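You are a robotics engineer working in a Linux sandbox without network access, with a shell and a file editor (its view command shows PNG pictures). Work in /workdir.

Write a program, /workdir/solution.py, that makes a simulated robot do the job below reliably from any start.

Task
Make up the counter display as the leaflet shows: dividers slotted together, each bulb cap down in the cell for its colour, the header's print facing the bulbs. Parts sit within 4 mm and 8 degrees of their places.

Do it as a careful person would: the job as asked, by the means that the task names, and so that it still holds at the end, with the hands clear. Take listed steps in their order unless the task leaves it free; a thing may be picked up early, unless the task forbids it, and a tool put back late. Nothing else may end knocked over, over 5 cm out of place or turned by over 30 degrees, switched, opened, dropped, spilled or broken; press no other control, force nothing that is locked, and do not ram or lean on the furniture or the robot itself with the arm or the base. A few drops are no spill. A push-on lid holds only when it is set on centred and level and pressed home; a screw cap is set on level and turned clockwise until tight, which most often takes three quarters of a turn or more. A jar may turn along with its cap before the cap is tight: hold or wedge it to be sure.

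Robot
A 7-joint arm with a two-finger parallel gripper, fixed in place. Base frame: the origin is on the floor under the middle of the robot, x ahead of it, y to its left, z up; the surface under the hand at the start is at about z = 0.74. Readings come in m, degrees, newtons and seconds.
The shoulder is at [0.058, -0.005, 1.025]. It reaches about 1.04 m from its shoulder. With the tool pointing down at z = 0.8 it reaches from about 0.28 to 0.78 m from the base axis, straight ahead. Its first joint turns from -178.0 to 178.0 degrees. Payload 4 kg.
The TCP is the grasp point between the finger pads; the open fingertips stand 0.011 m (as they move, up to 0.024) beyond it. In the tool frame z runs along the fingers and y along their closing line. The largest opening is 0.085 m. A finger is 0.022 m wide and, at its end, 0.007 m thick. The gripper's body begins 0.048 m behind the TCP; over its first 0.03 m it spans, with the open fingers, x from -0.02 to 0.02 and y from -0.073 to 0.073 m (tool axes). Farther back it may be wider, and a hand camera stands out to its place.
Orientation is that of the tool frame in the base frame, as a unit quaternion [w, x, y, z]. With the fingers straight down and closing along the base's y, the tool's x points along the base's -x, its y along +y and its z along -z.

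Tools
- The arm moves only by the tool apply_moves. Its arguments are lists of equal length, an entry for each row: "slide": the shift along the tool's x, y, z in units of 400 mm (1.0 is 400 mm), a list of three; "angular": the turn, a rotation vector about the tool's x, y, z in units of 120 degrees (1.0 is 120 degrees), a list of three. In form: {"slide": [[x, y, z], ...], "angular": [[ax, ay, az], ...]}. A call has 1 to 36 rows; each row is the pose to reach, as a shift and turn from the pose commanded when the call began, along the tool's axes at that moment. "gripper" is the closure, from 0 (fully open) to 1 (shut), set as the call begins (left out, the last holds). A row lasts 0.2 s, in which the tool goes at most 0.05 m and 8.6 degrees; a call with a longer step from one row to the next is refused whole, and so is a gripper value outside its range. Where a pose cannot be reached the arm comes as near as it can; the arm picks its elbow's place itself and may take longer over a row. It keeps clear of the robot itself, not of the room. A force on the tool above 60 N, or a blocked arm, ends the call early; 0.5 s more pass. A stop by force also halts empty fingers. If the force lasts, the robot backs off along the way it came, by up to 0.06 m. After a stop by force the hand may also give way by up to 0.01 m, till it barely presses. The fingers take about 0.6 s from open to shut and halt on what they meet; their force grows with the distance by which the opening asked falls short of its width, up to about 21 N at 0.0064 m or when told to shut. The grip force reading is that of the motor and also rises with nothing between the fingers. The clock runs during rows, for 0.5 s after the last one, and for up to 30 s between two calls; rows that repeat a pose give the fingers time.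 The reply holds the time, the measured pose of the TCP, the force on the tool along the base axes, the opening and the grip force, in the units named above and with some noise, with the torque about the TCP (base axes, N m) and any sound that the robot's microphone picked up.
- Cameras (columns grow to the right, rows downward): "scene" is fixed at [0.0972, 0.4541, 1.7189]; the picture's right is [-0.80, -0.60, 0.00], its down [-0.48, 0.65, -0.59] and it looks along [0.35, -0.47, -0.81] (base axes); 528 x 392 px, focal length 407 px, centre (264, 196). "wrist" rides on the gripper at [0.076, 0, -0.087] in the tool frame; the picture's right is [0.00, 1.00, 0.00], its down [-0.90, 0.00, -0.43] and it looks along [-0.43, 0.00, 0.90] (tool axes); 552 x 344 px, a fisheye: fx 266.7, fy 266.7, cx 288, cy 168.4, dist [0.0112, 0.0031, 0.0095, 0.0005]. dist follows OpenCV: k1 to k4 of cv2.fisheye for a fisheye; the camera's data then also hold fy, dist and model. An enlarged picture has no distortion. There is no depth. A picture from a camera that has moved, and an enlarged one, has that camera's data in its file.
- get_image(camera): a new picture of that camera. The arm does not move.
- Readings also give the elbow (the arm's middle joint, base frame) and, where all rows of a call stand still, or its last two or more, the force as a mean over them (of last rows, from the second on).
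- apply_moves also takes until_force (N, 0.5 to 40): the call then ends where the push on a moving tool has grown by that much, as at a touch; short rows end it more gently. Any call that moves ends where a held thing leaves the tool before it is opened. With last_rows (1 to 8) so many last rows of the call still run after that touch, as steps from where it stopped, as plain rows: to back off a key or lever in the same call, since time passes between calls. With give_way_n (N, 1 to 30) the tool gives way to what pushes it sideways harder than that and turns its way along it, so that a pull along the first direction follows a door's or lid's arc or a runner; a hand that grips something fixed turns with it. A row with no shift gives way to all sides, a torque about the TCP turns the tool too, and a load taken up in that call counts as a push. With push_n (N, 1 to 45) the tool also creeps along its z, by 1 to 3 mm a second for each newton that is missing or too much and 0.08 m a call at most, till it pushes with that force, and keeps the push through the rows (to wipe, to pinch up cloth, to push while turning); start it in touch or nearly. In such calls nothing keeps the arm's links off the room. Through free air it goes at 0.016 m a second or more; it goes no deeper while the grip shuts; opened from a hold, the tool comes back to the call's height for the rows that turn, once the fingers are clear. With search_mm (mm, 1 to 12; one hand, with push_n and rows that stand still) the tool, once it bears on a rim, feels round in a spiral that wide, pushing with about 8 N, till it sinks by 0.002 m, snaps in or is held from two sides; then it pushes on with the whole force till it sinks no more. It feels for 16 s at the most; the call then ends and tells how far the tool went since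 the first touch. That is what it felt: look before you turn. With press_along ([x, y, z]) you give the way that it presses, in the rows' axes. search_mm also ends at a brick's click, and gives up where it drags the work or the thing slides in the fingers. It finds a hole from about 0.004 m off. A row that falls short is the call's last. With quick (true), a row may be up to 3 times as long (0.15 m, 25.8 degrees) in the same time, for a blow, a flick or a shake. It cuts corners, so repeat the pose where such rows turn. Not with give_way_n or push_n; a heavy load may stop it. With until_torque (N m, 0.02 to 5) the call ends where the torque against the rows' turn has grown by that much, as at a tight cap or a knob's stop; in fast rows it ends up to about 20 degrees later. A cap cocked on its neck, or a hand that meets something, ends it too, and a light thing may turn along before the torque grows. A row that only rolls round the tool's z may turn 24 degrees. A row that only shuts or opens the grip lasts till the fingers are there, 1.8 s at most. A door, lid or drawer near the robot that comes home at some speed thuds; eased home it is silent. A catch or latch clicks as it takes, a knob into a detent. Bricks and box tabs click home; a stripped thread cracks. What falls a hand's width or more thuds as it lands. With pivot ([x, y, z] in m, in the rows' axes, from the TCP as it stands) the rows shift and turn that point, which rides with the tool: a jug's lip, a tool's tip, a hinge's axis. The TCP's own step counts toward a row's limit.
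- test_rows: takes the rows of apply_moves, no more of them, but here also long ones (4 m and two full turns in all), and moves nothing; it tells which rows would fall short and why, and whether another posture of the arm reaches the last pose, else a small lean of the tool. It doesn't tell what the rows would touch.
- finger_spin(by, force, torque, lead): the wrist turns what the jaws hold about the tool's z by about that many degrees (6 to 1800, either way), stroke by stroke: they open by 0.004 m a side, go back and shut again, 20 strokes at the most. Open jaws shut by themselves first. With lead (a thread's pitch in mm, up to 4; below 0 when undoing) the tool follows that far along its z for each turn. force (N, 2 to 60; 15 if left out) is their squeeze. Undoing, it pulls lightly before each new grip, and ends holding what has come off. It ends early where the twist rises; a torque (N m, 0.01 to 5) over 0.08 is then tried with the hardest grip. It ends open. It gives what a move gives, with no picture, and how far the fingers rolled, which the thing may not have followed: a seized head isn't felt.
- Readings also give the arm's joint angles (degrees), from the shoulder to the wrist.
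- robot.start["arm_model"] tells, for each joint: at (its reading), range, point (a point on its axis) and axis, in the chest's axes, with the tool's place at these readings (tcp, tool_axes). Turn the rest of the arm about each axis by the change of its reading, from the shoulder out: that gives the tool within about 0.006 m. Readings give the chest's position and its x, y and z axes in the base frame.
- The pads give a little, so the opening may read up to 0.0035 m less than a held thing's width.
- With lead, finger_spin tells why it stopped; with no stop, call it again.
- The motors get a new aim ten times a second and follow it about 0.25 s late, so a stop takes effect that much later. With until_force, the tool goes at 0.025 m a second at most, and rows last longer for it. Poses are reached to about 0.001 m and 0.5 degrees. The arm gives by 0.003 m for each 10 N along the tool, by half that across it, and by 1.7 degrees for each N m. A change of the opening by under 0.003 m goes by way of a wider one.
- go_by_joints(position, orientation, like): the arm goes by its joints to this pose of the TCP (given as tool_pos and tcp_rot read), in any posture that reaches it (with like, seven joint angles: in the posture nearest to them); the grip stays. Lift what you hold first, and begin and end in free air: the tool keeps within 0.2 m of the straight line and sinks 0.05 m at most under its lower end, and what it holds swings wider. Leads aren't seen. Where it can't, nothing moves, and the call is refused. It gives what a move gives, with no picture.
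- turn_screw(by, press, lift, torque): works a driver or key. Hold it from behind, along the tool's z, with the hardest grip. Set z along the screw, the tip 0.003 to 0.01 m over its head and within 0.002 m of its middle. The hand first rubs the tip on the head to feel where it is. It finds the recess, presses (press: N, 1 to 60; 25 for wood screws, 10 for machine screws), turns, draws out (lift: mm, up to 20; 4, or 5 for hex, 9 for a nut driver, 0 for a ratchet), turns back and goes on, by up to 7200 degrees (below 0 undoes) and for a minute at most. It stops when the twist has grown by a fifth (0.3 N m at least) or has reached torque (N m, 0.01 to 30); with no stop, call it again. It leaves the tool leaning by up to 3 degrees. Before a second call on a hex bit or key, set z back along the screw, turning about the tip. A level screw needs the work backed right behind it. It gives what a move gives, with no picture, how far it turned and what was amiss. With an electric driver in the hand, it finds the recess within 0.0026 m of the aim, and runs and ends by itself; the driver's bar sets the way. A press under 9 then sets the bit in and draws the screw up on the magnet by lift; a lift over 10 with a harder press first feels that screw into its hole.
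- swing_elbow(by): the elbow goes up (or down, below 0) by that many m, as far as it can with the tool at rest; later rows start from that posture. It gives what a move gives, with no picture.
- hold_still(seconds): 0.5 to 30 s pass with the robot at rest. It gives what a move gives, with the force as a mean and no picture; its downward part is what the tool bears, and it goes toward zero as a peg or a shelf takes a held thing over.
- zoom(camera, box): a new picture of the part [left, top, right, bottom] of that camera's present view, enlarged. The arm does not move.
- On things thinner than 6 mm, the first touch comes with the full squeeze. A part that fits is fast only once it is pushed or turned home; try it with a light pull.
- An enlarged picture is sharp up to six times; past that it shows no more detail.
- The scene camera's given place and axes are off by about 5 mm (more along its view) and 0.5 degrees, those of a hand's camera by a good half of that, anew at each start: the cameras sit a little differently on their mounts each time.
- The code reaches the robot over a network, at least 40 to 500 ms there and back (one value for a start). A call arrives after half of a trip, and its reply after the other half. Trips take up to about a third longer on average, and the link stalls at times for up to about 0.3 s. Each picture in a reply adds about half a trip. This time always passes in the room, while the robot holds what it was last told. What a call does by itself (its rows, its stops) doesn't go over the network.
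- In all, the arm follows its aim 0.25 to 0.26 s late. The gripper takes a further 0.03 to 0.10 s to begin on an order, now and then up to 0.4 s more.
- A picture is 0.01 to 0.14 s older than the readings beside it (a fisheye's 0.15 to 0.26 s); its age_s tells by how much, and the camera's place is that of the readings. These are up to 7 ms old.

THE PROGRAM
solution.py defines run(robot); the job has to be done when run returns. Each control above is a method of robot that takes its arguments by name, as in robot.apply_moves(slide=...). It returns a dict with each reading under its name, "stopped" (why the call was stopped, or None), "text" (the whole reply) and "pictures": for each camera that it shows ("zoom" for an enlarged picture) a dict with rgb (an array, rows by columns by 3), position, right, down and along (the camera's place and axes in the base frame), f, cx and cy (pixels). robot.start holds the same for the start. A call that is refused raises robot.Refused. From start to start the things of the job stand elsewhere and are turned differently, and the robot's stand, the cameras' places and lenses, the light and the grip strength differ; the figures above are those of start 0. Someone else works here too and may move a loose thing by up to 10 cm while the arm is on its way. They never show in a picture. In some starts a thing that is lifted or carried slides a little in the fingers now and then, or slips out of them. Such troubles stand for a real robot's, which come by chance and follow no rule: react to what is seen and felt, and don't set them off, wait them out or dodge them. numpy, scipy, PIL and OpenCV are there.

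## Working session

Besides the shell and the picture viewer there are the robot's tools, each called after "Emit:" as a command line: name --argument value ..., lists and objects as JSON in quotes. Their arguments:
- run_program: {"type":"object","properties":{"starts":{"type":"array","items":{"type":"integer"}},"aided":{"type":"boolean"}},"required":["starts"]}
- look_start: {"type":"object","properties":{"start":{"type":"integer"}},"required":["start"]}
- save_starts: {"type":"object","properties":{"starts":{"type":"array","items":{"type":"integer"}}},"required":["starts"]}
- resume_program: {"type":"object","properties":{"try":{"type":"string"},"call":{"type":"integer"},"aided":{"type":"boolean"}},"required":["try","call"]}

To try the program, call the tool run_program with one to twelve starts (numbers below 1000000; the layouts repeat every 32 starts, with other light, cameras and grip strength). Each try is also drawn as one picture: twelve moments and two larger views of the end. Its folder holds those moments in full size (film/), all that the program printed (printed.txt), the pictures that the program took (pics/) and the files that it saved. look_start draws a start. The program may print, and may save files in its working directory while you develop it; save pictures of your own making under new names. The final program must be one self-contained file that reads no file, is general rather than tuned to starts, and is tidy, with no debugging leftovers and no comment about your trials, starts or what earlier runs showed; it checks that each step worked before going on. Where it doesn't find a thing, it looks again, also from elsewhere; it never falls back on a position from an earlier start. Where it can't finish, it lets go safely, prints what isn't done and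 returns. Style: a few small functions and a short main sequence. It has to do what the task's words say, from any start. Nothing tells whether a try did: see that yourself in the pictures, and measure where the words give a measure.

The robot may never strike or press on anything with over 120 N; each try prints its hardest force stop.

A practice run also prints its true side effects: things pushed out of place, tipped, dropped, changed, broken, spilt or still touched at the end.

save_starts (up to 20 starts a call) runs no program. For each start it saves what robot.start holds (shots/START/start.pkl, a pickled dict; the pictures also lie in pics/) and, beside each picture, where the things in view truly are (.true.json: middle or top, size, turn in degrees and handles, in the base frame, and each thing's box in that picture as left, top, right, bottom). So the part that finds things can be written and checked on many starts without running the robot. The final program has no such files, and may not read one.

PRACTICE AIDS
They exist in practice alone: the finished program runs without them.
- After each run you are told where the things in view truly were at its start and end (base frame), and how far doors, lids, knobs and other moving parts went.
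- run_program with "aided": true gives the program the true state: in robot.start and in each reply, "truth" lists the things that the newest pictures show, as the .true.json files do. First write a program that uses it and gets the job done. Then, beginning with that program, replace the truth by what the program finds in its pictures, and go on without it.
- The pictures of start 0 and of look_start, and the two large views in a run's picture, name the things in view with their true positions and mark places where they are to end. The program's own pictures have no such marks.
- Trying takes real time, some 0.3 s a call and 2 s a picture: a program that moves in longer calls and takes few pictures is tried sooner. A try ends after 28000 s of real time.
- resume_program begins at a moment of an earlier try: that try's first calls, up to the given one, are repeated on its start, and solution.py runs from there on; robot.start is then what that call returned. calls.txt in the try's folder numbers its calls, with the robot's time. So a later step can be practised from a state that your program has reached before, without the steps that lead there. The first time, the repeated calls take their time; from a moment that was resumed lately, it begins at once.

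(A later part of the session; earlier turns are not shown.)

```bash
cd /workdir && ls . src dev && wc -l src/*.py && cat build.py && cat src/a_head.py src/b_view.py src/c_arm.py
```

```text
.:
build.py
dev
lg.sh
mont.py
pics
runs
shots
solution.py
src
start0
v

dev:
__pycache__
base.py
cal1.py
col.py
div1.py
ed.py
ev.py
lib.py
mk_bulbs.py
mock.py
reach.py
sheet.py
t_a.py
t_b.py
t_card.py
t_full.py
t_leaf.py
t_lying.py
t_pad.py
t_scene.py
t_spot.py
t_stray.py
t_tilt.py
wrap.py
x_cards.py
x_header.py
x_scan.py
x_survey.py

src:
a_head.py
b_view.py
c_arm.py
d_find.py
e_job.py
f_put.py
g_cards.py
h_bulbs.py
h_stray.py
i_seat.py
z_main.py
  138 src/a_head.py
  139 src/b_view.py
  169 src/c_arm.py
  213 src/d_find.py
  162 src/e_job.py
   66 src/f_put.py
  119 src/g_cards.py
  118 src/h_bulbs.py
  107 src/h_stray.py
   81 src/i_seat.py
   26 src/z_main.py
 1338 total
import sys; sys.path.insert(0,'/workdir/dev')
from lib import source
if len(sys.argv)>1 and sys.argv[1]=='final':
    t=source()
else:
    t=source(True)+(open(sys.argv[1]).read() if len(sys.argv)>1 else '')
    t+='''

import sys; sys.path.insert(0,'/workdir/dev')
import wrap as DEV
trace=DEV.trace
_run=run
def run(robot):
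    import traceback,time
    t0=time.time()
    try: _run(DEV.Rec(robot))
    except Exception: traceback.print_exc(file=sys.stdout)
    print('calls',DEV.REC.n,'real s',round(time.time()-t0))
'''
compile(t,'solution.py','exec'); open('/workdir/solution.py','w').write(t); print(len(t.splitlines()),'lines')
"""Makes up the counter display: the dividers, the bulbs by the leaflet's plan, then the header card."""
import functools
import heapq
import itertools

import cv2
import numpy as np
from numpy.linalg import inv, norm
from scipy.optimize import least_squares
from scipy.spatial.transform import Rotation

X, Y, UP = np.eye(3)
TABLE = 0.74

# The tray's frame lies under the middle of its cells: x along the rows, y toward the header's slot.
CELL, HOLE_RADIUS = 0.062, 0.0136
SEAT, FLOOR, RIM, BACK_RIM = TABLE + 0.004, TABLE + 0.022, TABLE + 0.0405, TABLE + 0.0585
TRAY_SIDE, TRAY_FRONT, TRAY_BACK, HEADER_SLOT = 0.131, -0.0968, 0.1038, 0.09825
TRAY_PARTS = [(-TRAY_SIDE, TRAY_SIDE, TRAY_FRONT, TRAY_BACK, FLOOR), (-TRAY_SIDE, TRAY_SIDE, TRAY_FRONT, -0.093, RIM),
              (-TRAY_SIDE, -0.124, TRAY_FRONT, TRAY_BACK, RIM), (0.124, TRAY_SIDE, TRAY_FRONT, TRAY_BACK, RIM),
              (-TRAY_SIDE, TRAY_SIDE, 0.093, TRAY_BACK, RIM), (-TRAY_SIDE, TRAY_SIDE, 0.1, TRAY_BACK, BACK_RIM)]
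CELLS = [np.array([(column - 1.5) * CELL, (1 - row) * CELL, 0.0]) for row in range(3) for column in range(4)]

# A card's frame lies in the middle of its top edge, x along it. Sizes are length, thickness, height.
CARD_SIZE = {"long divider": (0.254, 0.0027, 0.026), "short divider": (0.184, 0.0027, 0.026),
             "header": (0.244, 0.0025, 0.150)}
NOTCHES = {"long divider": (-CELL, 0, CELL), "short divider": (-CELL / 2, CELL / 2)}  # in the top, in the bottom edge
RACK_FOOT, RACK_TOP, CHAMFER = TABLE + 0.008, TABLE + 0.018, 0.0015
RACK_SLOTS = {-0.084: "short divider", -0.042: "short divider", 0.0: "short divider",
              0.042: "long divider", 0.084: "long divider", 0.125: "header"}

# A bulb's frame lies in the middle of its globe, z away from the cap.
GLOBE, STEM, CAP_RADIUS = 0.0225, 0.050, 0.013
LYING, LEANING = 76, 50  # its tilt flat on the table, and the tilt taken for one that rests on something else
HUES = {"red": (4, 16), "yellow": (54, 13), "green": (112, 26), "blue": (216, 16)}
CONTRASTS = {"red": (1, -1, 0), "yellow": (1, 0, -1), "green": (0, 1, -1.45), "blue": (0, -1, 1)}

# The leaflet's frame lies under the middle of its plan "from above", x to the reader's right.
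PLAN_PITCH, PLAN_HEIGHT, LEAFLET_LEAN = 0.0211, TABLE + 0.0435, 30


class Unfinished(Exception):
    """A step could not be done."""


class Slipped(Exception):
    """The thing in the hand has left it."""


# ---------------------------------------------------------------- geometry

def unit(v):
    return v / np.maximum(norm(v, axis=-1, keepdims=True), 1e-12)


def bearing(v):
    return np.degrees(np.arctan2(v[1], v[0]))


def wrap(degrees):
    return (degrees + 180) % 360 - 180


def shift(x=0.0, y=0.0, z=0.0):
    pose = np.eye(4)
    pose[:3, 3] = x, y, z
    return pose


def turn(axis, degrees=1.0):
    pose = np.eye(4)
    pose[:3, :3] = cv2.Rodrigues(np.asarray(axis, float) * np.radians(degrees))[0]
    return pose


def turn_of(pose):
    return Rotation.from_matrix(pose[:3, :3]).as_rotvec(degrees=True)


def standing(x, y, yaw):
    return shift(x, y) @ turn(UP, yaw)


def placed(pose, points):
    return np.asarray(points, float) @ pose[:3, :3].T + pose[:3, 3]


def between(a, b, share):
    step = inv(a) @ b
    return a @ shift(*step[:3, 3] * share) @ turn(turn_of(step), share)


def apart(a, b):
    """How far two poses differ, in m, with a degree counted as a millimetre."""
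    return max(norm(a[:3, 3] - b[:3, 3]), norm(turn_of(inv(a) @ b)) / 1000)


def box(x0, x1, y0, y1, z=0.0):
    return np.array([[x0, y0, z], [x1, y0, z], [x1, y1, z], [x0, y1, z]])


def ring(radius, count):
    angles = np.arange(count) * 2 * np.pi / count
    return radius * np.c_[np.cos(angles), np.sin(angles), np.zeros(count)]


def strokes(corners, count):
    """Short strokes (pairs of points) spread along each side of a polygon."""
    shares = (np.arange(count)[:, None, None] + np.array([[0.5], [0.6]])) / count
    return np.concatenate([a + shares * (b - a) for a, b in zip(corners, np.roll(corners, -1, 0))])


def solid(pose, low, high, rounding=0.0):
    """An obstacle: a box between two corners in the given frame, grown by the rounding."""
    return pose @ shift(*np.add(low, high) / 2), np.subtract(high, low) / 2, rounding


def clearance(points, solids):
    least, columns = np.inf, np.vstack([points.T, np.ones(len(points))])
    for pose, half, rounding in solids:
        beyond = np.abs(inv(pose)[:3] @ columns) - half[:, None]
        depth = beyond.max(0).min()
        if depth - rounding < least:
            least = min(least, (depth if depth < 0 else norm(beyond.clip(0), axis=0).min()) - rounding)
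    return least


def cheapest(options, costs):
    """The option that costs least, or None. costs(*option) yields its costs, the quickly known ones first."""
    queue = [(0.0, i, option, costs(*option)) for i, option in enumerate(options)]
    while queue[0][0] < np.inf:
        total, i, option, rest = queue[0]
        cost = next(rest, None)
        if cost is None:
            trace('GRIP', option, total) #DEV
            return option
        heapq.heapreplace(queue, (total + cost, i, option, rest))
    return None


# ---------------------------------------------------------------- pictures

def sample(image, pixels):
    return cv2.remap(image, pixels.astype(np.float32), None, cv2.INTER_LINEAR, borderMode=cv2.BORDER_REPLICATE)


class View:
    """A picture with its camera. The mount is the camera's shift and turn in its own axes."""

    def __init__(self, picture, mount=np.zeros(6)):
        self.picture = picture
        self.rgb = cv2.GaussianBlur(picture["rgb"].astype(np.float32) / 255, (0, 0), 0.7)
        self.hsv = cv2.split(cv2.cvtColor(self.rgb, cv2.COLOR_RGB2HSV))
        self.centre = np.array([picture["cx"], picture["cy"]]) - 0.5
        self.remount(mount)

    def remount(self, mount):
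        axes = np.array([self.picture[key] for key in ("right", "down", "along")], float)
        self.origin = self.picture["position"] + mount[:3] @ axes
        self.axes = turn(mount[3:])[:3, :3] @ axes
        return self

    def _bend(self, angle):
        return 1 + sum(k * angle ** (2 * i + 2) for i, k in enumerate(self.picture["dist"]))

    def pixels(self, points):
        local = (points - self.origin) @ self.axes.T
        if self.picture.get("model") == "fisheye":
            angle = np.arctan2(np.hypot(local[..., :1], local[..., 1:2]), local[..., 2:])
            flat = unit(local[..., :2]) * angle * self._bend(angle)
        else:
            flat = local[..., :2] / np.maximum(local[..., 2:], 1e-3)
        return flat * self.picture["f"] + self.centre

    def rays(self, pixels):
        flat = (np.asarray(pixels, float) - self.centre) / self.picture["f"]
        if self.picture.get("model") != "fisheye":
            return unit(np.concatenate([flat, np.ones_like(flat[..., :1])], -1)) @ self.axes
        bent = angle = norm(flat, axis=-1, keepdims=True)
        for _ in range(6):
            angle = bent / self._bend(angle)
        return np.concatenate([unit(flat) * np.sin(angle), np.cos(angle)], -1) @ self.axes

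    def at_height(self, pixels, z):
        rays = self.rays(pixels)
        return self.origin + rays * (z - self.origin[2]) / np.minimum(rays[..., 2:], -1e-3)

    def shows(self, pixels, margin=2, rows=None):
        return ((pixels >= margin) & (pixels < (self.rgb.shape[1] - margin, rows or len(self.rgb) - margin))).all(-1)

    def from_above(self, image, centre, half, z, step):
        """The image as a square map of the plane at height z, with the place of each map pixel."""
        ticks = np.arange(-round(half / step), round(half / step) + 1) * step
        x, y = np.meshgrid(centre[0] + ticks, centre[1] + ticks)
        places = np.dstack([x, y, np.full_like(x, z)])
        pixels = self.pixels(places)
        return sample(image, pixels) * self.shows(pixels, 0), places

    def tinted(self, hue, width, saturation=0.25, value=0.2):
        h, s, v = self.hsv
        return ((np.abs(wrap(h - hue)) < width) & (s > saturation) & (v > value)).astype(np.float32)

    def table(self):
        return self.tinted(160, 14, 0.25, 0.1)

    def pale(self):
        grey = self.rgb.min(2)
        return np.minimum(grey / np.percentile(grey, 99), 1.0).astype(np.float32)

    def uncovered(self):
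        """One where nothing of a bulb, a divider or the hand is near, else not a number."""
        covered = sum(self.tinted(*hue, 0.4, 0.45) for hue in HUES.values()) + self.tinted(35, 13, 0.35)
        covered[FINGER_ROW - 10:] += self.hsv[2][FINGER_ROW - 10:] < 0.25
        return np.where(cv2.dilate(covered, np.ones((3, 3))) > 0, np.nan, 1).astype(np.float32)

    def card_tone(self, kind):
        """An image in which the edge of such a card is bright."""
        image = self.rgb @ np.float32((1, 0, 0) if kind == "header" else (1, 0, -1))
        image[FINGER_ROW:] = np.nan
        return image

    def tan(self):
        return np.clip(6 * (self.rgb[..., 0] - self.rgb[..., 2]), 0, 1) * self.tinted(35, 13, 0.15)


def search(view, layers, centre, half, yaws, step):
    """Lays a pattern over the view near the centre. A layer is (image, height, extent, bright shapes,
    dark shapes). Returns the best fitting separate poses as (contrast, pose), the best first."""
    size = round(0.19 / step)
    maps = [view.from_above(image, centre, half + size * step, z, step) for image, z, *_ in layers]
    scores = []
    for yaw in yaws:
        score = 0
        for (plan, _), (_, _, extent, bright, dark) in zip(maps, layers):
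            pattern = np.zeros((2 * size + 1, 2 * size + 1), np.float32)
            for sign, shape in [(-1, extent)] + [(1, s) for s in bright] + [(-1, s) for s in dark]:
                corners = placed(turn(UP, yaw), shape)[:, :2] / step + size
                cv2.fillPoly(pattern, [np.round(corners * 16).astype(np.int32)], sign, shift=4)
            pattern = (pattern > 0) / (pattern > 0).sum() - (pattern < 0) / (pattern < 0).sum()
            score = score + cv2.matchTemplate(plan, pattern.astype(np.float32), cv2.TM_CCORR) / len(layers)
        scores.append(score)
    best, which = np.max(scores, 0), np.argmax(scores, 0)
    places = maps[0][1][size:-size, size:-size]
    found = []
    while len(found) < 3 and best.max() > 0:
        at = np.unravel_index(best.argmax(), best.shape)
        found.append((best[at], standing(*places[at][:2], yaws[which[at]])))
        best[norm(places - places[at], axis=-1) < 0.15] = 0
    return found


def find_edges(image, marks, reach):
    """For strokes in pixels, the nearby edges that are bright on their left: places, normals, whether found."""
    normals = unit(marks[:, 1] - marks[:, 0])[:, ::-1] * [1, -1]
    offsets = np.arange(-reach - 1, reach + 1.01, 0.25)
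    profiles = sample(image, marks[:, None, 0] + offsets[:, None] * normals[:, None])
    slopes, offsets = np.nan_to_num(profiles[:, 8:] - profiles[:, :-8]), offsets[4:-4]
    steepest, peaks = slopes.max(1, keepdims=True), offsets[slopes.argmax(1)]
    weights = np.maximum(slopes - 0.6 * steepest, 1e-9) * (np.abs(offsets - peaks[:, None]) < 1.6)
    places = marks[:, 0] + normals * (weights @ offsets / weights.sum(1))[:, None]
    inside = ((places > 1.5) & (places < np.array(image.shape[::-1]) - 2.5)).all(1)
    return places, normals, inside & (steepest[:, 0] > 0.04) & (np.abs(peaks) < reach)


def fit(images, model, spread, reaches=(6, 3, 2)):
    """Fits an outline to the images' edges. model(x) gives its strokes in each image; x starts at zero and
    is expected within the spread. Returns x and, for each stroke, whether it lies on an edge."""
    x = np.zeros(len(spread))
    for reach in reaches:
        edges = [find_edges(image, marks, reach) for image, marks in zip(images, model(x * spread))]
        places, normals, found = (np.concatenate(part) for part in zip(*edges))

        def misses(x):
            return ((np.concatenate(model(x * spread))[:, 0] - places) * normals).sum(1) * found

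        x = least_squares(lambda x: np.r_[misses(x), 0.3 * x], x, loss="cauchy", f_scale=reach / 4, max_nfev=12).x
    return x * spread, found & (np.abs(misses(x)) < 1.0)


# ---------------------------------------------------------------- the arm

SHOULDER, UPPER_ARM, FOREARM, HAND = np.array([0.06, 0.0, 1.025]), 0.4208, 0.3143, 0.3096
DOWN = turn(Y, 180)
OPEN, CRUISE = 0.085, TABLE + 0.23
HOVER = TABLE + 0.088  # a carried thing waits with its lowest point at this height
CAMERA, CAMERA_LEAN, SIGHT = np.array([0.0762, 0.0, -0.0865]), 25.5, unit(np.array([-0.2, 0.0, 1.0]))
FINGER_ROW = 205  # the hand's pictures are free of the fingers above this row


def tips(opening):
    """How far the fingertips stand beyond the TCP."""
    return np.sqrt(0.0575 ** 2 - (opening / 2 - 0.0057) ** 2) - 0.033


def hand_outline(opening):
    """Points on the gripper, the wrist and the cameras, in the tool frame."""
    end, side = tips(opening), opening / 2
    heights = [-0.24, -0.11, -0.088, -0.064, end - 0.050, end - 0.033, end]
    depths = [0.042, 0.042, 0.036, 0.020, 0.018, 0.011, 0.011]
    widths = [0.042, 0.042, 0.060, 0.064 + side / 5, side + 0.032, side + 0.013, side + 0.007]
    sections = [box(0.058, 0.102, -0.024, 0.024, z) for z in (-0.08, -0.10, -0.12)]
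    sections += [box(-0.058, 0.0, -0.025, 0.025, z) for z in (-0.09, -0.125)]
    sections += [box(0.0, 0.078, -0.047, 0.047, z) for z in (-0.14, -0.17)]
    for z in np.r_[heights, np.arange(-0.22, end, 0.012)]:
        x, y = np.interp(z, heights, depths), np.interp(z, heights, widths)
        sections.append(box(-x, x, -y, y, z))
    return np.concatenate(sections + [strokes(section, 4)[:, 0] for section in sections])


def twist(pose):
    """The last joint's turn from its stop (0 to 360) with the elbow up, or None if the pose is out of reach."""
    wrist = pose[:3, 3] - HAND * pose[:3, 2] - SHOULDER
    span = norm(wrist)
    if not 0.27 < span < 0.726:
        return None
    along = (UPPER_ARM ** 2 - FOREARM ** 2 + span ** 2) / (2 * span)
    elbow = along * unit(wrist) + np.sqrt(UPPER_ARM ** 2 - along ** 2) * unit(UP - wrist * wrist[2] / span ** 2)
    forearm = unit(wrist - elbow) @ pose[:3, :3]
    return bearing(-forearm) % 360 if -0.40 < forearm[2] < 0.985 else None


def strain(pose):
    """A cost for being near the last joint's stop; infinite out of reach."""
    angle = twist(pose)
    return np.inf if angle is None else 3 * max(0.0, 18 - abs(wrap(angle)))


def polar(pose, angle):
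    """The pose as azimuth, radius, height, yaw and lean; the yaw is counted on for the given twist."""
    offset, z = pose[:3, 3] - SHOULDER, pose[:3, 2]
    lean = unit(np.cross(z, UP)) * np.degrees(np.arccos(np.clip(-z[2], -1, 1)))
    yaw, azimuth = bearing((turn(-lean) @ pose @ DOWN)[:3, 0]), bearing(offset)
    return np.array([azimuth, norm(offset[:2]), pose[2, 3], azimuth + angle + wrap(yaw - azimuth - angle), *lean])


def from_polar(azimuth, radius, height, yaw, *lean):
    x, y, _ = SHOULDER + radius * turn(UP, azimuth)[:3, 0]
    return shift(x, y, height) @ turn(lean) @ turn(UP, yaw) @ DOWN


def viewpoint(target, distance, angle, slant=0):
    """A tool pose with about the given twist and outward lean whose camera sees the target past the fingers."""
    for lean in sorted(range(-30, 70, 5), key=lambda lean: abs(lean - slant)):
        pose = (shift(*target) @ turn(UP, bearing(target - SHOULDER)) @ turn(Y, -lean) @ turn(UP, angle) @ DOWN
                @ shift(*-(CAMERA + distance * SIGHT)))
        if twist(pose) is not None:
            return pose
    raise Unfinished("a place to be looked at is out of reach")


class Arm:
    """Keeps track of the commanded pose, on which all rows build, and of the latest readings."""

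    def __init__(self, robot):
        self.robot, self.mount, self.bias = robot, np.zeros(6), np.zeros(3)
        self.keep_off, self.load = [], np.zeros((0, 3))
        self._read(robot.start)
        self.pose = self.measured

    def _read(self, reply):
        self.measured = shift(*reply["tool_pos"] + self.bias)
        self.measured[:3, :3] = Rotation.from_quat(np.roll(reply["tcp_rot"], -1)).as_matrix()
        self.opening, self.joints = reply["gripper_width"], reply["joint angles"]
        self.force, self.torque = np.array(reply["force"]), np.array(reply["torque"])
        if len(self.load) and (self.opening < 0.0012 or "left the tool" in (reply["stopped"] or "")):
            self.pose, self.load = self.measured, self.load[:0]
            raise Slipped
        return reply

    def look(self):
        """A picture from the hand, with the tool's pose at that moment."""
        view = View(self.robot.get_image(camera="wrist")["pictures"]["wrist"], self.mount)
        camera = shift(*view.picture["position"])
        camera[:3, :3] = np.transpose([view.picture[key] for key in ("right", "down", "along")])
        view.tool = camera @ inv(shift(*CAMERA) @ turn(Y, -CAMERA_LEAN) @ turn(UP, 90))
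        self.bias += 0.2 * (view.tool - self.measured)[:3, 3].clip(-0.001, 0.001)
        self.pose, self.measured = between(self.pose, view.tool, 0.6), view.tool
        return view

    def follow(self, path, **options):
        """Runs through the poses, one a row. False if the arm stopped short."""
        while path:
            steps = itertools.takewhile(lambda step: norm(turn_of(step)) < 135, inv(self.pose) @ path[:36])
            slides, turns = zip(*[(list(step[:3, 3] / 0.4), list(turn_of(step) / 120)) for step in steps])
            reply = self._read(self.robot.apply_moves(slide=list(slides), angular=list(turns), **options))
            self.pose, path = path[len(slides) - 1], path[len(slides):]
            if reply["stopped"] or apart(self.pose, self.measured) > 0.008:
                self.pose = self.measured
                return False
        return True

    def glide(self, way, pace=0.046, **options):
        """Follows a finely given way from the present pose at an even pace, easing in and out."""
        way = [self.pose] + way
        steps = [inv(a) @ b for a, b in zip(way, way[1:])]
        effort = np.cumsum([0] + [max(norm(s[:3, 3]) / pace, norm(turn_of(s)) / 7.8, 1e-6) for s in steps])
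        rows = np.r_[0.5, np.ones(int(effort[-1])), 0.5, 0.1, 0.0]
        marks = np.interp(np.cumsum(rows) / rows.sum() * effort[-1], effort, np.arange(len(way)))
        before = np.minimum(marks.astype(int), len(way) - 2)
        return self.follow([between(way[i], way[i + 1], mark - i) for i, mark in zip(before, marks)], **options)

    def line(self, goal, pace=0.03, **options):
        return self.glide([goal], pace, **options)

    def feel(self, goal, force=4.0, step=0.005):
        """Goes slowly in a straight line. False if it met something on the way."""
        count = int(apart(self.pose, goal) / step) + 1
        return self.follow([between(self.pose, goal, (i + 1) / count) for i in range(count)], until_force=force)

    def travel(self, goal, opening=None):
        """Goes up, round the base and down to the goal, drawing in where the way is blocked or out of reach."""
        start, end = polar(self.pose, self.joints[6] + 180), polar(goal, twist(goal) or 180)
        outline = np.r_[hand_outline(self.opening), self.load]
        height = max(min(start[2], end[2]), CRUISE, HOVER + 0.02 + outline[:, 2].max())
        corners = [start, end]
        if max(norm((goal - self.pose)[:2, 3]) / 0.03, abs(end[3] - start[3]) / 15, norm((end - start)[4:]) / 10) > 1:
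            corners[1:1] = [np.r_[c[:2], max(c[2], height), c[3:]] for c in corners]
        way = []
        for a, b in zip(corners, corners[1:]):
            for place in np.linspace(a, b, 21)[1:]:
                while place[1] > 0.45 and (twist(from_polar(*place)) is None or
                                           clearance(placed(from_polar(*place), outline), self.keep_off) < 0.012):
                    place[1] -= 0.004
                way.append(from_polar(*place))
        return self.glide(way + [goal], **({} if opening is None else {"gripper": 1 - opening / OPEN}))

    def trim(self, goal, point=None):
        """Shifts sideways until a point of the tool frame, else the load's foot, is where the goal would have it."""
        if point is None:
            heights = placed(goal, self.load)[:, 2]
            point = self.load[heights < heights.min() + 0.002].mean(0)
        for _ in range(2):
            x, y, _ = placed(goal, point) - placed(self.measured, point)
            if np.hypot(x, y) > 0.0007:
                self.follow([shift(0.8 * x, 0.8 * y) @ self.pose] * 2)

    def grope(self, width):
        """Feels round for the opening under a thing that bears on its rim."""
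        still = [[0.0, 0.0, 0.0]] * 3
        self._read(self.robot.apply_moves(slide=still, angular=still, push_n=7, search_mm=width,
                                          press_along=list(-self.pose[2, :3])))
        self.pose = self.measured

    def grip(self, opening):
        self.follow([self.pose], gripper=1 - opening / OPEN)
        return self.opening
```

```bash
cd /workdir && cat src/d_find.py src/e_job.py
```

```text
# ---------------------------------------------------------------- finding things

TRAY_HOLES = np.concatenate([strokes((cell + ring(HOLE_RADIUS / np.cos(np.pi / 12), 12) + FLOOR * UP)[::-1], 1)
                             for cell in CELLS])
TRAY_RIM = strokes(box(-TRAY_SIDE, TRAY_SIDE, TRAY_FRONT, TRAY_BACK, RIM), 24)
TRAY_RIM[48:72, :, 2] = BACK_RIM
END_BLUR = 0.001  # how much shorter a card looks at each end, for its cut corners
LIMB = 0.7  # pixels by which a globe's shaded rim makes it look smaller
NECK, CAP, BESIDE_CAP = (np.array([(0, y, -z) for y in across for z in down]) / 1000 for across, down in (
    (range(-9, 10, 3), (24, 26)), (range(-12, 13, 2), range(31, 44, 2)), ((-16, 16), range(25, 50, 2))))


def search_tray(view, centre, half, yaws, step, filled=0):
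    """Finds the tray by its outline and, while no cell is filled, by its holes."""
    face, around, outline = (box(-x, x, -y, y) for x, y in ((0.124, 0.093), (0.145, 0.114), (0.131, 0.1)))
    holes = (view.pale(), FLOOR, face, [face], [cell + ring(HOLE_RADIUS, 12) for cell in CELLS])
    layers = [(1 - view.table() if filled else view.pale(), RIM, around, [outline], [])]
    return search(view, layers + ([] if filled else [holes, holes]), centre, half, yaws, step)


def search_rack(view, slots, centre, half, yaws, step):
    """Finds the rack by the dividers that are still in the given slots."""
    strips = [box(-CARD_SIZE[RACK_SLOTS[y]][0] / 2, CARD_SIZE[RACK_SLOTS[y]][0] / 2, y - 0.004, y + 0.004)
              for y in slots]
    extent = box(-0.14, 0.14, min(slots) - 0.025, max(slots) + 0.025)
    return search(view, [(view.tan(), RACK_FOOT + 0.022, extent, strips, [])], centre, half, yaws, step)


def print_share(view, rack):
    """How much of the header's face is blue, if the rack stands so."""
    face = np.stack(np.meshgrid(np.arange(-0.1, 0.1, 0.01), max(RACK_SLOTS), RACK_FOOT + np.arange(0.03, 0.13, 0.01)), -1)
    return sample(view.tinted(225, 20, 0.3, 0.08), view.pixels(placed(rack, face[0]))).mean()


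def search_header(view, centre, yaws):
    """Finds the rack by the header's white top edge."""
    y = max(RACK_SLOTS)
    edge = (view.pale(), RACK_FOOT + CARD_SIZE["header"][2], box(-0.135, 0.135, -0.008, 0.008),
            [box(-0.122, 0.122, -0.001, 0.001)], [])
    return [(score, pose @ shift(y=-y)) for score, pose in search(view, [edge], centre, 0.13, yaws, 0.0015)]


def search_strip(view, kind, centre, half, yaws):
    """Finds a divider that lies on its face, on the table or higher up. Returns (contrast, pose of its middle)."""
    x, _, y = np.divide(CARD_SIZE[kind], 2)
    found = [(score, shift(z=z) @ pose) for z in TABLE + np.array([0.002, 0.018, 0.034, 0.05]) for score, pose in search(
        view, [(view.tan(), z, box(-x - 0.02, x + 0.02, -y - 0.005, y + 0.005), [box(-x, x, -y, y)], [])],
        centre, half, yaws, 0.002)]
    return max(found, key=lambda entry: entry[0], default=(0, None))


def fit_tray(views, tray, mount, filled=0, slack=0.0, reaches=(6, 3, 2)):
    """Refines the tray's pose and, given slack, the camera's mount. The pose is None unless the holes and
    each wall's rim were found where the pictures should show them."""
    outline = np.r_[TRAY_RIM, TRAY_HOLES[12 * filled:]] if filled < len(CELLS) else TRAY_RIM[TRAY_RIM[:, 0, 2] == RIM]

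    def model(x):
        return [view.remount(mount + x[3:]).pixels(placed(tray @ standing(*x[:3]), outline)) for view in views]

    spread = np.r_[0.01, 0.01, 5, np.repeat([0.004, 0.4], 3) * slack]
    x, found = fit([view.pale() * view.uncovered() for view in views], model, spread, reaches)
    shown = np.array([np.isfinite(sample(view.uncovered(), marks)).all(1) & view.shows(marks[:, 0])
                      for view, marks in zip(views, model(x))])
    parts = zip(*(np.split(flags, [24, 48, 72, 96], 1) for flags in (found.reshape(shown.shape), shown)))
    parts = [(hits[seen].sum(), seen.sum()) for hits, seen in parts]
    trace('   tray fit', x[:3], [(int(a), int(b)) for a, b in parts]) #DEV
    sure = sum(hits for hits, _ in parts) > 30 and all(hits > 0.4 * seen - 3 for hits, seen in parts)
    return tray @ standing(*x[:3]) if sure else None, mount + x[3:]


def fit_card(view, kind, card, spread=(0.01, 3)):
    """Refines a card's place across its length, and its yaw, by its top edge; None if the edge is not there."""
    length, thickness, _ = CARD_SIZE[kind]
    sides = strokes(box(-length / 2, length / 2, -thickness / 2, thickness / 2), 40).reshape(4, 40, 2, 3)
    across = placed(inv(card), view.origin)[1]
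    outline = np.concatenate([sides[i] for i, sign in ((0, -1), (2, 1)) if kind == "header" or sign * across < 0.012])
    x, found = fit([view.card_tone(kind)], lambda x: [view.pixels(placed(card @ standing(0, *x), outline))],
                   np.array(spread), (12, 5, 2))
    shown = view.shows(view.pixels(placed(card @ standing(0, *x), outline[:, 0])), 2, FINGER_ROW - 5)
    trace('   card fit', x, found.sum(), shown.sum()) #DEV
    return card @ standing(0, *x) if found.sum() > max(8, 0.5 * shown.sum()) else None


def fit_ends(view, kind, card):
    """Refines a card's place along its length by where its edge stops; None if neither end stands out."""
    length, _, height = CARD_SIZE[kind]
    image, offsets, found = view.card_tone(kind), np.arange(-0.045, 0.045, 0.00025), []
    for sign in (1, -1):
        beyond = sign * placed(inv(card), view.origin)[0] > length / 2
        line = np.outer(length / 2 + offsets, sign * X) - (height - CHAMFER if beyond else CHAMFER) * UP
        pixels = view.pixels(placed(card, line))
        shown = view.shows(pixels, 2, FINGER_ROW - 2)
        if shown.sum() < 60 or (beyond and kind == "header"):
            continue
        tones, places = sample(image, pixels[None, shown])[0], offsets[shown]
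        inside, outside = np.median(tones[:30]), 0.0
        for _ in range(2):
            excess = np.minimum(tones, inside) - (inside + outside) / 2
            end = places[np.cumsum(np.minimum(excess, 2 * excess)).argmax()]
            outside = np.interp(end + 0.003, places, tones)
        trace('   end', sign, beyond, round(end * 1000, 1), inside, outside) #DEV
        if inside > 0.1 and outside < 0.4 * inside and places[20] < end < places[-1] - 0.003:
            found.append(sign * (end + END_BLUR))
    return card @ shift(np.mean(found)) if found and np.ptp(found) < 0.005 else None


def fit_strip(view, kind, strip):
    """Refines a lying divider's pose and turns it so that y points to its top edge; None if it is not there."""
    length, _, height = CARD_SIZE[kind]
    image, outline = view.card_tone(kind), strokes(box(-length / 2, length / 2, -height / 2, height / 2), 24)

    def model(x):
        return [view.pixels(placed(strip @ shift(*x[:3]) @ turn((0, *x[3:5])), outline * (1, 1 + x[5], 1)))]

    x, found = fit([image], model, np.array([0.01, 0.01, 0.02, 3, 3, 0.04]), (12, 5, 2))
    strip = strip @ shift(*x[:3]) @ turn((0, *x[3:5]))
    near_notch = np.stack(np.meshgrid(np.arange(-0.007, 0.0071, 0.0005), np.arange(0.003, 0.0101, 0.001), 0), -1)[:, :, 0]
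    dips = [sum(np.ptp(sample(image, view.pixels(placed(strip, near_notch * (1, side, 1) + notch * X))).mean(0))
                for notch in NOTCHES[kind]) for side in (1, -1)]
    trace('   strip fit', x, found.reshape(4, -1).mean(1), dips) #DEV
    if found.mean() < 0.55 or abs(x[5]) > 0.2:
        return None
    return strip if (dips[0] > dips[1]) == (kind == "long divider") else strip @ turn(UP, 180)


def read_plan(view):
    """The colours of the leaflet's plan, row by row from the back, and the leaflet's pose; None if not seen."""
    colours, spots = [], []
    for colour, hue in HUES.items():
        mask = view.tinted(*hue, 0.35, 0.3).astype(np.uint8)
        _, _, stats, centres = cv2.connectedComponentsWithStats(mask, connectivity=4)
        for (_, _, width, height, area), centre in zip(stats[1:], centres[1:]):
            if 20 < area < 900 and area > 0.55 * width * height:
                colours.append(colour)
                spots.append(centre)
    spots = np.reshape(spots, (-1, 2))
    plan = placed(shift(z=PLAN_HEIGHT) @ turn(X, 90 - LEAFLET_LEAN), np.array(CELLS) / CELL * PLAN_PITCH)
    for left, right in itertools.permutations(view.at_height(spots, plan[0, 2]), 2):
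        leaflet = standing(*(left + right)[:2] / 2, bearing(right - left)) @ shift(y=-plan[0, 1])
        if abs(norm(right - left) - 3 * PLAN_PITCH) < 0.005 and placed(inv(leaflet), SHOULDER)[1] < 0:
            expected = view.pixels(placed(leaflet, plan))
            misses = norm(expected[:, None] - spots, axis=-1)
            reading = [colours[i] for i in misses.argmin(1)]
            if misses.min(1).max() < 0.22 * norm(expected[1] - expected[0]):
                return reading, leaflet
    return None


def fit_globe(view, colour, centre, spread=(0.01, 0.01, 0.03)):
    """Refines a globe's place by its outline. Also tells which share of the outline was found."""
    def model(x):
        sight = centre + x - view.origin
        right = unit(np.cross(view.axes[1], sight))
        radius = GLOBE - LIMB * norm(sight) / view.picture["f"]
        circle = strokes(ring(radius, 48), 1) @ np.array([right, np.cross(right, unit(sight)), sight])
        return [view.pixels(view.origin + circle + sight * np.sqrt(1 - (GLOBE / norm(sight)) ** 2))]

    size = GLOBE / norm(centre - view.origin) * view.picture["f"]
    x, found = fit([view.rgb @ np.float32(CONTRASTS[colour])], model, np.array(spread), (size / 2.5, size / 6, 2))
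    return centre + x, found.mean()


def spot_bulbs(view):
    """The bulbs that a picture from the hand shows, as (colour, middle of the globe)."""
    step, bulbs = 0.003, []
    for colour, hue in HUES.items():
        plan, places = view.from_above(view.tinted(*hue), view.origin, 0.45, TABLE + 0.04, step)
        inner, outer = (cv2.GaussianBlur(plan, (0, 0), sigma / step) for sigma in (0.013, 0.035))
        score = inner - outer
        for place in places[(score > 0.2) & (score == cv2.dilate(score, np.ones((11, 11))))]:
            centre, found = fit_globe(view, colour, place)
            if found > 0.6 and 0.01 < centre[2] - TABLE < 0.085 and all(norm(centre - c) > GLOBE for _, c in bulbs):
                bulbs.append((colour, centre))
    return bulbs


def find_cap(view, colour, centre, tilt):
    """The pose that fits best for a bulb with this tilt, and how well its neck, its cap and the table
    beside the cap show past the globe."""
    poses = np.array([shift(*centre) @ turn(UP, heading) @ turn(Y, -tilt) for heading in range(360)])
    shares = []
    for image, part in ((view.tinted(*HUES[colour]), NECK), (1 - view.table(), CAP), (view.table(), BESIDE_CAP)):
        points = np.array([placed(pose, part) for pose in poses])
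        shown = norm(np.cross(unit(points - view.origin), centre - view.origin), axis=-1) > GLOBE + 0.001
        shares.append((sample(image, view.pixels(points)) * shown).sum(1) / np.maximum(shown.sum(1), 10))
    best = np.sum(shares, 0).argmax()
    return poses[best], np.array(shares)[:, best]


def fit_bulb(view, colour, centre):
    """A bulb's pose and tilt from a close look. It lies, leans, or stands on the table or in the stock's pad."""
    centre, _ = fit_globe(view, colour, centre)
    pixel = view.pixels(centre)
    if centre[2] < TABLE + GLOBE + 0.008:
        return find_cap(view, colour, view.at_height(pixel, TABLE + GLOBE), LYING)[0], LYING
    on_table = sample(view.table(), view.pixels(centre * [1, 1, 0] + FLOOR * UP + ring(0.028, 36))[None]).mean() > 0.05
    for tilt in (LYING, LEANING):
        pose, (neck, cap, beside) = find_cap(view, colour, centre, tilt)
        trace('   cap', tilt, round(centre[2], 4), on_table, neck.round(2), cap.round(2), beside.round(2)) #DEV
        if neck > 0.5 or (on_table and cap + beside > 1.8):
            return shift(z=0.003) @ pose, LEANING
    feet = [TABLE] if on_table else [SEAT, FLOOR]
    return shift(*view.at_height(pixel, STEM + min(feet, key=lambda z: abs(z + STEM - centre[2])))), 0


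def globe_miss(view, colour, centre):
    """How far a globe is from where it is expected, across the line of sight; None if it is not there."""
    seen, found = fit_globe(view, colour, centre, (0.005, 0.005, 0.005))
    sight = unit(seen - view.origin)
    trace('   globe', found) #DEV
    return view.origin + sight * (sight @ (centre - view.origin)) - centre if found > 0.35 else None


# ---------------------------------------------------------------- what is known of the bench

class Bench:
    """Where the things stand, as last seen."""

    def __init__(self, arm):
        self.arm = arm
        self.tray = self.rack = self.leaflet = self.plan = None
        self.slots, self.loose, self.seated, self.filled = list(RACK_SLOTS), [], [], 0

    def card(self, slot):
        return self.rack @ shift(0, slot, RACK_FOOT + CARD_SIZE[RACK_SLOTS[slot]][2])

    def bulbs(self, colour):
        """The loose bulbs of a colour, the handiest first. Those printed on the leaflet do not count."""
        centres = [centre for c, centre in self.loose if c == colour and norm(centre - SHOULDER) < 0.9
                   and clearance(centre[None], self.arm.keep_off) > 0]
        return sorted(centres, key=lambda centre: norm((centre - self.tray[:3, 3])[:2]) - 20 * centre[2])

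    def forget(self, centre):
        self.loose = [entry for entry in self.loose if norm((entry[1] - centre)[:2]) > 1.2 * GLOBE]

    def obstacles(self, but=None, walls=True, margin=0.005):
        """What the hand must keep off, each with a margin, but for the card of the given slot."""
        solids = [solid(shift(z=TABLE), (-2, -2, -1), (2, 2, 0.4 * margin)),
                  solid(self.rack, (-0.075, -0.1, 0), (0.075, 0.14, RACK_TOP)), *self.arm.keep_off]
        solids += [card_solid(RACK_SLOTS[slot], self.card(slot), margin) for slot in self.slots if slot != but]
        solids += [solid(shift(*centre), (0, 0, -STEM), (0, 0, 0), GLOBE + 0.004) for _, centre in self.loose]
        solids += [(self.tray @ pose, half, rounding) for pose, half, rounding in self.seated]
        if walls:
            solids += [solid(self.tray, (x0, y0, 0), (x1, y1, top), 0.6 * margin) for x0, x1, y0, y1, top in TRAY_PARTS]
        return solids

    def note_bulbs(self, view):
        """Updates the loose bulbs: those that the view shows, and those that it should show but does not."""
        seen, kept = spot_bulbs(view), []
        for colour, centre in self.loose:
            pixel, sight = view.pixels(centre), unit(centre - view.origin)
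            again = any(colour == c and norm(np.cross(sight, other - view.origin)) < GLOBE for c, other in seen)
            gone = view.shows(pixel, 5) and sample(view.table(), pixel[None, None])[0, 0] > 0.5
            if not again and not gone:
                kept.append((colour, centre))
        self.loose = kept + [(colour, at_rest(view, centre)) for colour, centre in seen]
        for cell in CELLS[:self.filled]:
            self.forget(placed(self.tray, cell))


def card_solid(kind, card, margin):
    length, thickness, height = CARD_SIZE[kind]
    return solid(card, (-length / 2, -thickness / 2, -height), (length / 2, thickness / 2, 0), margin)


def at_rest(view, centre):
    """Moves a globe along its line of sight to the height of a standing or a lying bulb, if it is near that."""
    z = min(TABLE + STEM, TABLE + GLOBE, key=lambda z: abs(z - centre[2]))
    return view.at_height(view.pixels(centre), z) if abs(z - centre[2]) < 0.02 else centre


def crowding(points, solids):
    """A cost for coming too near the obstacles."""
    gap = clearance(points, solids)
    return np.inf if gap < -0.004 else 8000 * max(0.0, 0.002 - gap)


def look_at(arm, target, distance, angle=None, slant=0):
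    """A picture of the target from above; unless told otherwise, the wrist turns as little as it can."""
    arm.travel(viewpoint(target, distance, np.clip(arm.joints[6] + 180, 30, 330) if angle is None else angle, slant))
    return arm.look()


def look_along(arm, pose, distance):
    """A picture from above in which the pose's x axis runs from side to side."""
    angle = (bearing(pose[:3, 0]) - bearing(pose[:3, 3] - SHOULDER) - 90) % 180
    angles = [a for a in (angle, angle + 180) if 20 < a < 340]
    return look_at(arm, pose[:3, 3], distance, min(angles, key=lambda a: abs(a - arm.joints[6] - 180)))


def survey(bench):
    """Finds the rack and the tray, and from the tray's look how the hand's camera sits on its mount."""
    arm, scene = bench.arm, View(bench.arm.robot.start["pictures"]["scene"])
    bench.rack = search_rack(scene, bench.slots[:-1], (0.35, 0.15), 0.7, np.arange(0, 360, 4), 0.004)[0][1]
    guesses = [pose for _, pose in search_tray(scene, (0.35, 0.15), 0.6, np.arange(0, 180, 4), 0.004)[:2]]
    for guess in sorted(guesses, key=lambda pose: norm((pose - bench.rack)[:2, 3])):
        view = look_at(arm, placed(guess, FLOOR * UP), 0.33)
        for _, pose in search_tray(view, guess[:2, 3], 0.15, np.arange(0, 180, 3), 0.003):
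            for flip in (0, 180):
                bench.tray, _ = fit_tray([view], pose @ turn(UP, flip), arm.mount, slack=1.0)
                if bench.tray is not None and calibrate(bench):
                    return
    raise Unfinished("the tray was not found")


def find_rack(bench):
    """Finds the full rack by its dividers, and which way round it stands by the header's print."""
    for distance, angle in ((0.38, None), (0.42, 90), (0.42, 270)):
        view = look_at(bench.arm, placed(bench.rack, RACK_FOOT * UP), distance, angle)
        for score, rack in search_rack(view, bench.slots[:-1], bench.rack[:2, 3], 0.18, np.arange(0, 360, 2), 0.003):
            bench.rack = max(rack, rack @ turn(UP, 180), key=lambda rack: print_share(view, rack))
            trace('RACK', score, print_share(view, bench.rack), bench.rack[:2, 3], bearing(bench.rack[:, 0])) #DEV
            if score > 0.3 and print_share(view, bench.rack) > 0.25:
                return
            break
    raise Unfinished("the rack was not found")


def calibrate(bench):
    arm, middle = bench.arm, placed(bench.tray, FLOOR * UP)
    aside = turn(UP, bearing(middle - SHOULDER))[:3, 1]
    shots = [(315, 0.30, 0.0, 18), (225, 0.26, 0.06, 0), (135, 0.28, -0.06, -10), (45, 0.30, 0.0, 18)]
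    views = [look_at(arm, middle + off * aside, distance, angle, slant)
             for angle, distance, off, slant in (shots if arm.joints[6] > 0 else shots[::-1])]
    tray, mount = fit_tray(views, bench.tray, arm.mount, slack=1.0, reaches=(9, 4, 2, 2))
    if tray is not None:
        bench.tray, arm.mount = tray, mount
        trace('TRAY', tray[:2, 3], bearing(tray[:, 0]), mount) #DEV
        for view in views:
            bench.note_bulbs(view)
    return tray is not None


def find_tray(bench):
    """Looks for the tray from above, around where it last stood."""
    yaws = bearing(bench.tray[:, 0]) + np.arange(-45, 46, 2)
    for distance, angle in ((0.36, None), (0.42, 90), (0.42, 270)):
        view = look_at(bench.arm, placed(bench.tray, FLOOR * UP), distance, angle)
        for _, guess in search_tray(view, bench.tray[:2, 3], 0.14, yaws, 0.003, bench.filled):
            tray, _ = fit_tray([view], guess, bench.arm.mount, bench.filled, reaches=(9, 4, 2))
            if tray is not None:
                bench.tray = tray
                return
    raise Unfinished("the tray was not found again")


def read_leaflet(bench):
    """Reads the plan of colours, looking beyond the tray in one direction after another."""
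    offset = placed(bench.tray, FLOOR * UP) - SHOULDER
    for azimuth, slant in itertools.product((-12, -28, 5, 25), (25, 15)):
        target = SHOULDER + placed(turn(UP, azimuth), offset + 0.2 * unit(offset * [1, 1, 0]))
        found = read_plan(look_at(bench.arm, target, 0.38 - slant / 800, 25 if bench.arm.joints[6] < 0 else 335, slant))
        if found:
            bench.plan, leaflet = found
            face = leaflet @ shift(z=PLAN_HEIGHT) @ turn(X, -LEAFLET_LEAN)
            bench.arm.keep_off = [solid(face, (-0.342, 0, -0.045), (0.078, 0.15, 0.257), 0.008)]
            trace('PLAN', ''.join(c[0] for c in bench.plan)) #DEV
            return
    raise Unfinished("the leaflet's plan was not found")


def find_bulbs(bench, colour):
    """Looks over the table, first on the side away from the rack, until a bulb of the colour is known."""
    start = bearing(bench.tray[:3, 3] - SHOULDER)
    way = np.sign(wrap(start - bearing(bench.rack[:3, 3] - SHOULDER)))
    for radius, azimuth in itertools.product((0.52, 0.36, 0.66), (35, 65, 10, 90, -20, -50)):
        if bench.bulbs(colour):
            return bench.bulbs(colour)
        target = SHOULDER + placed(turn(UP, start + way * azimuth), (radius, 0, TABLE + STEM - SHOULDER[2]))
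        if clearance(target[None], bench.arm.keep_off) > 0.05:
            bench.note_bulbs(look_at(bench.arm, target, 0.36, 90 if bench.arm.joints[6] < 0 else 270))
        trace('BULBS', [(c[0], p.round(3).tolist()) for c, p in bench.loose]) #DEV
    raise Unfinished(f"no {colour} bulb was found")
```

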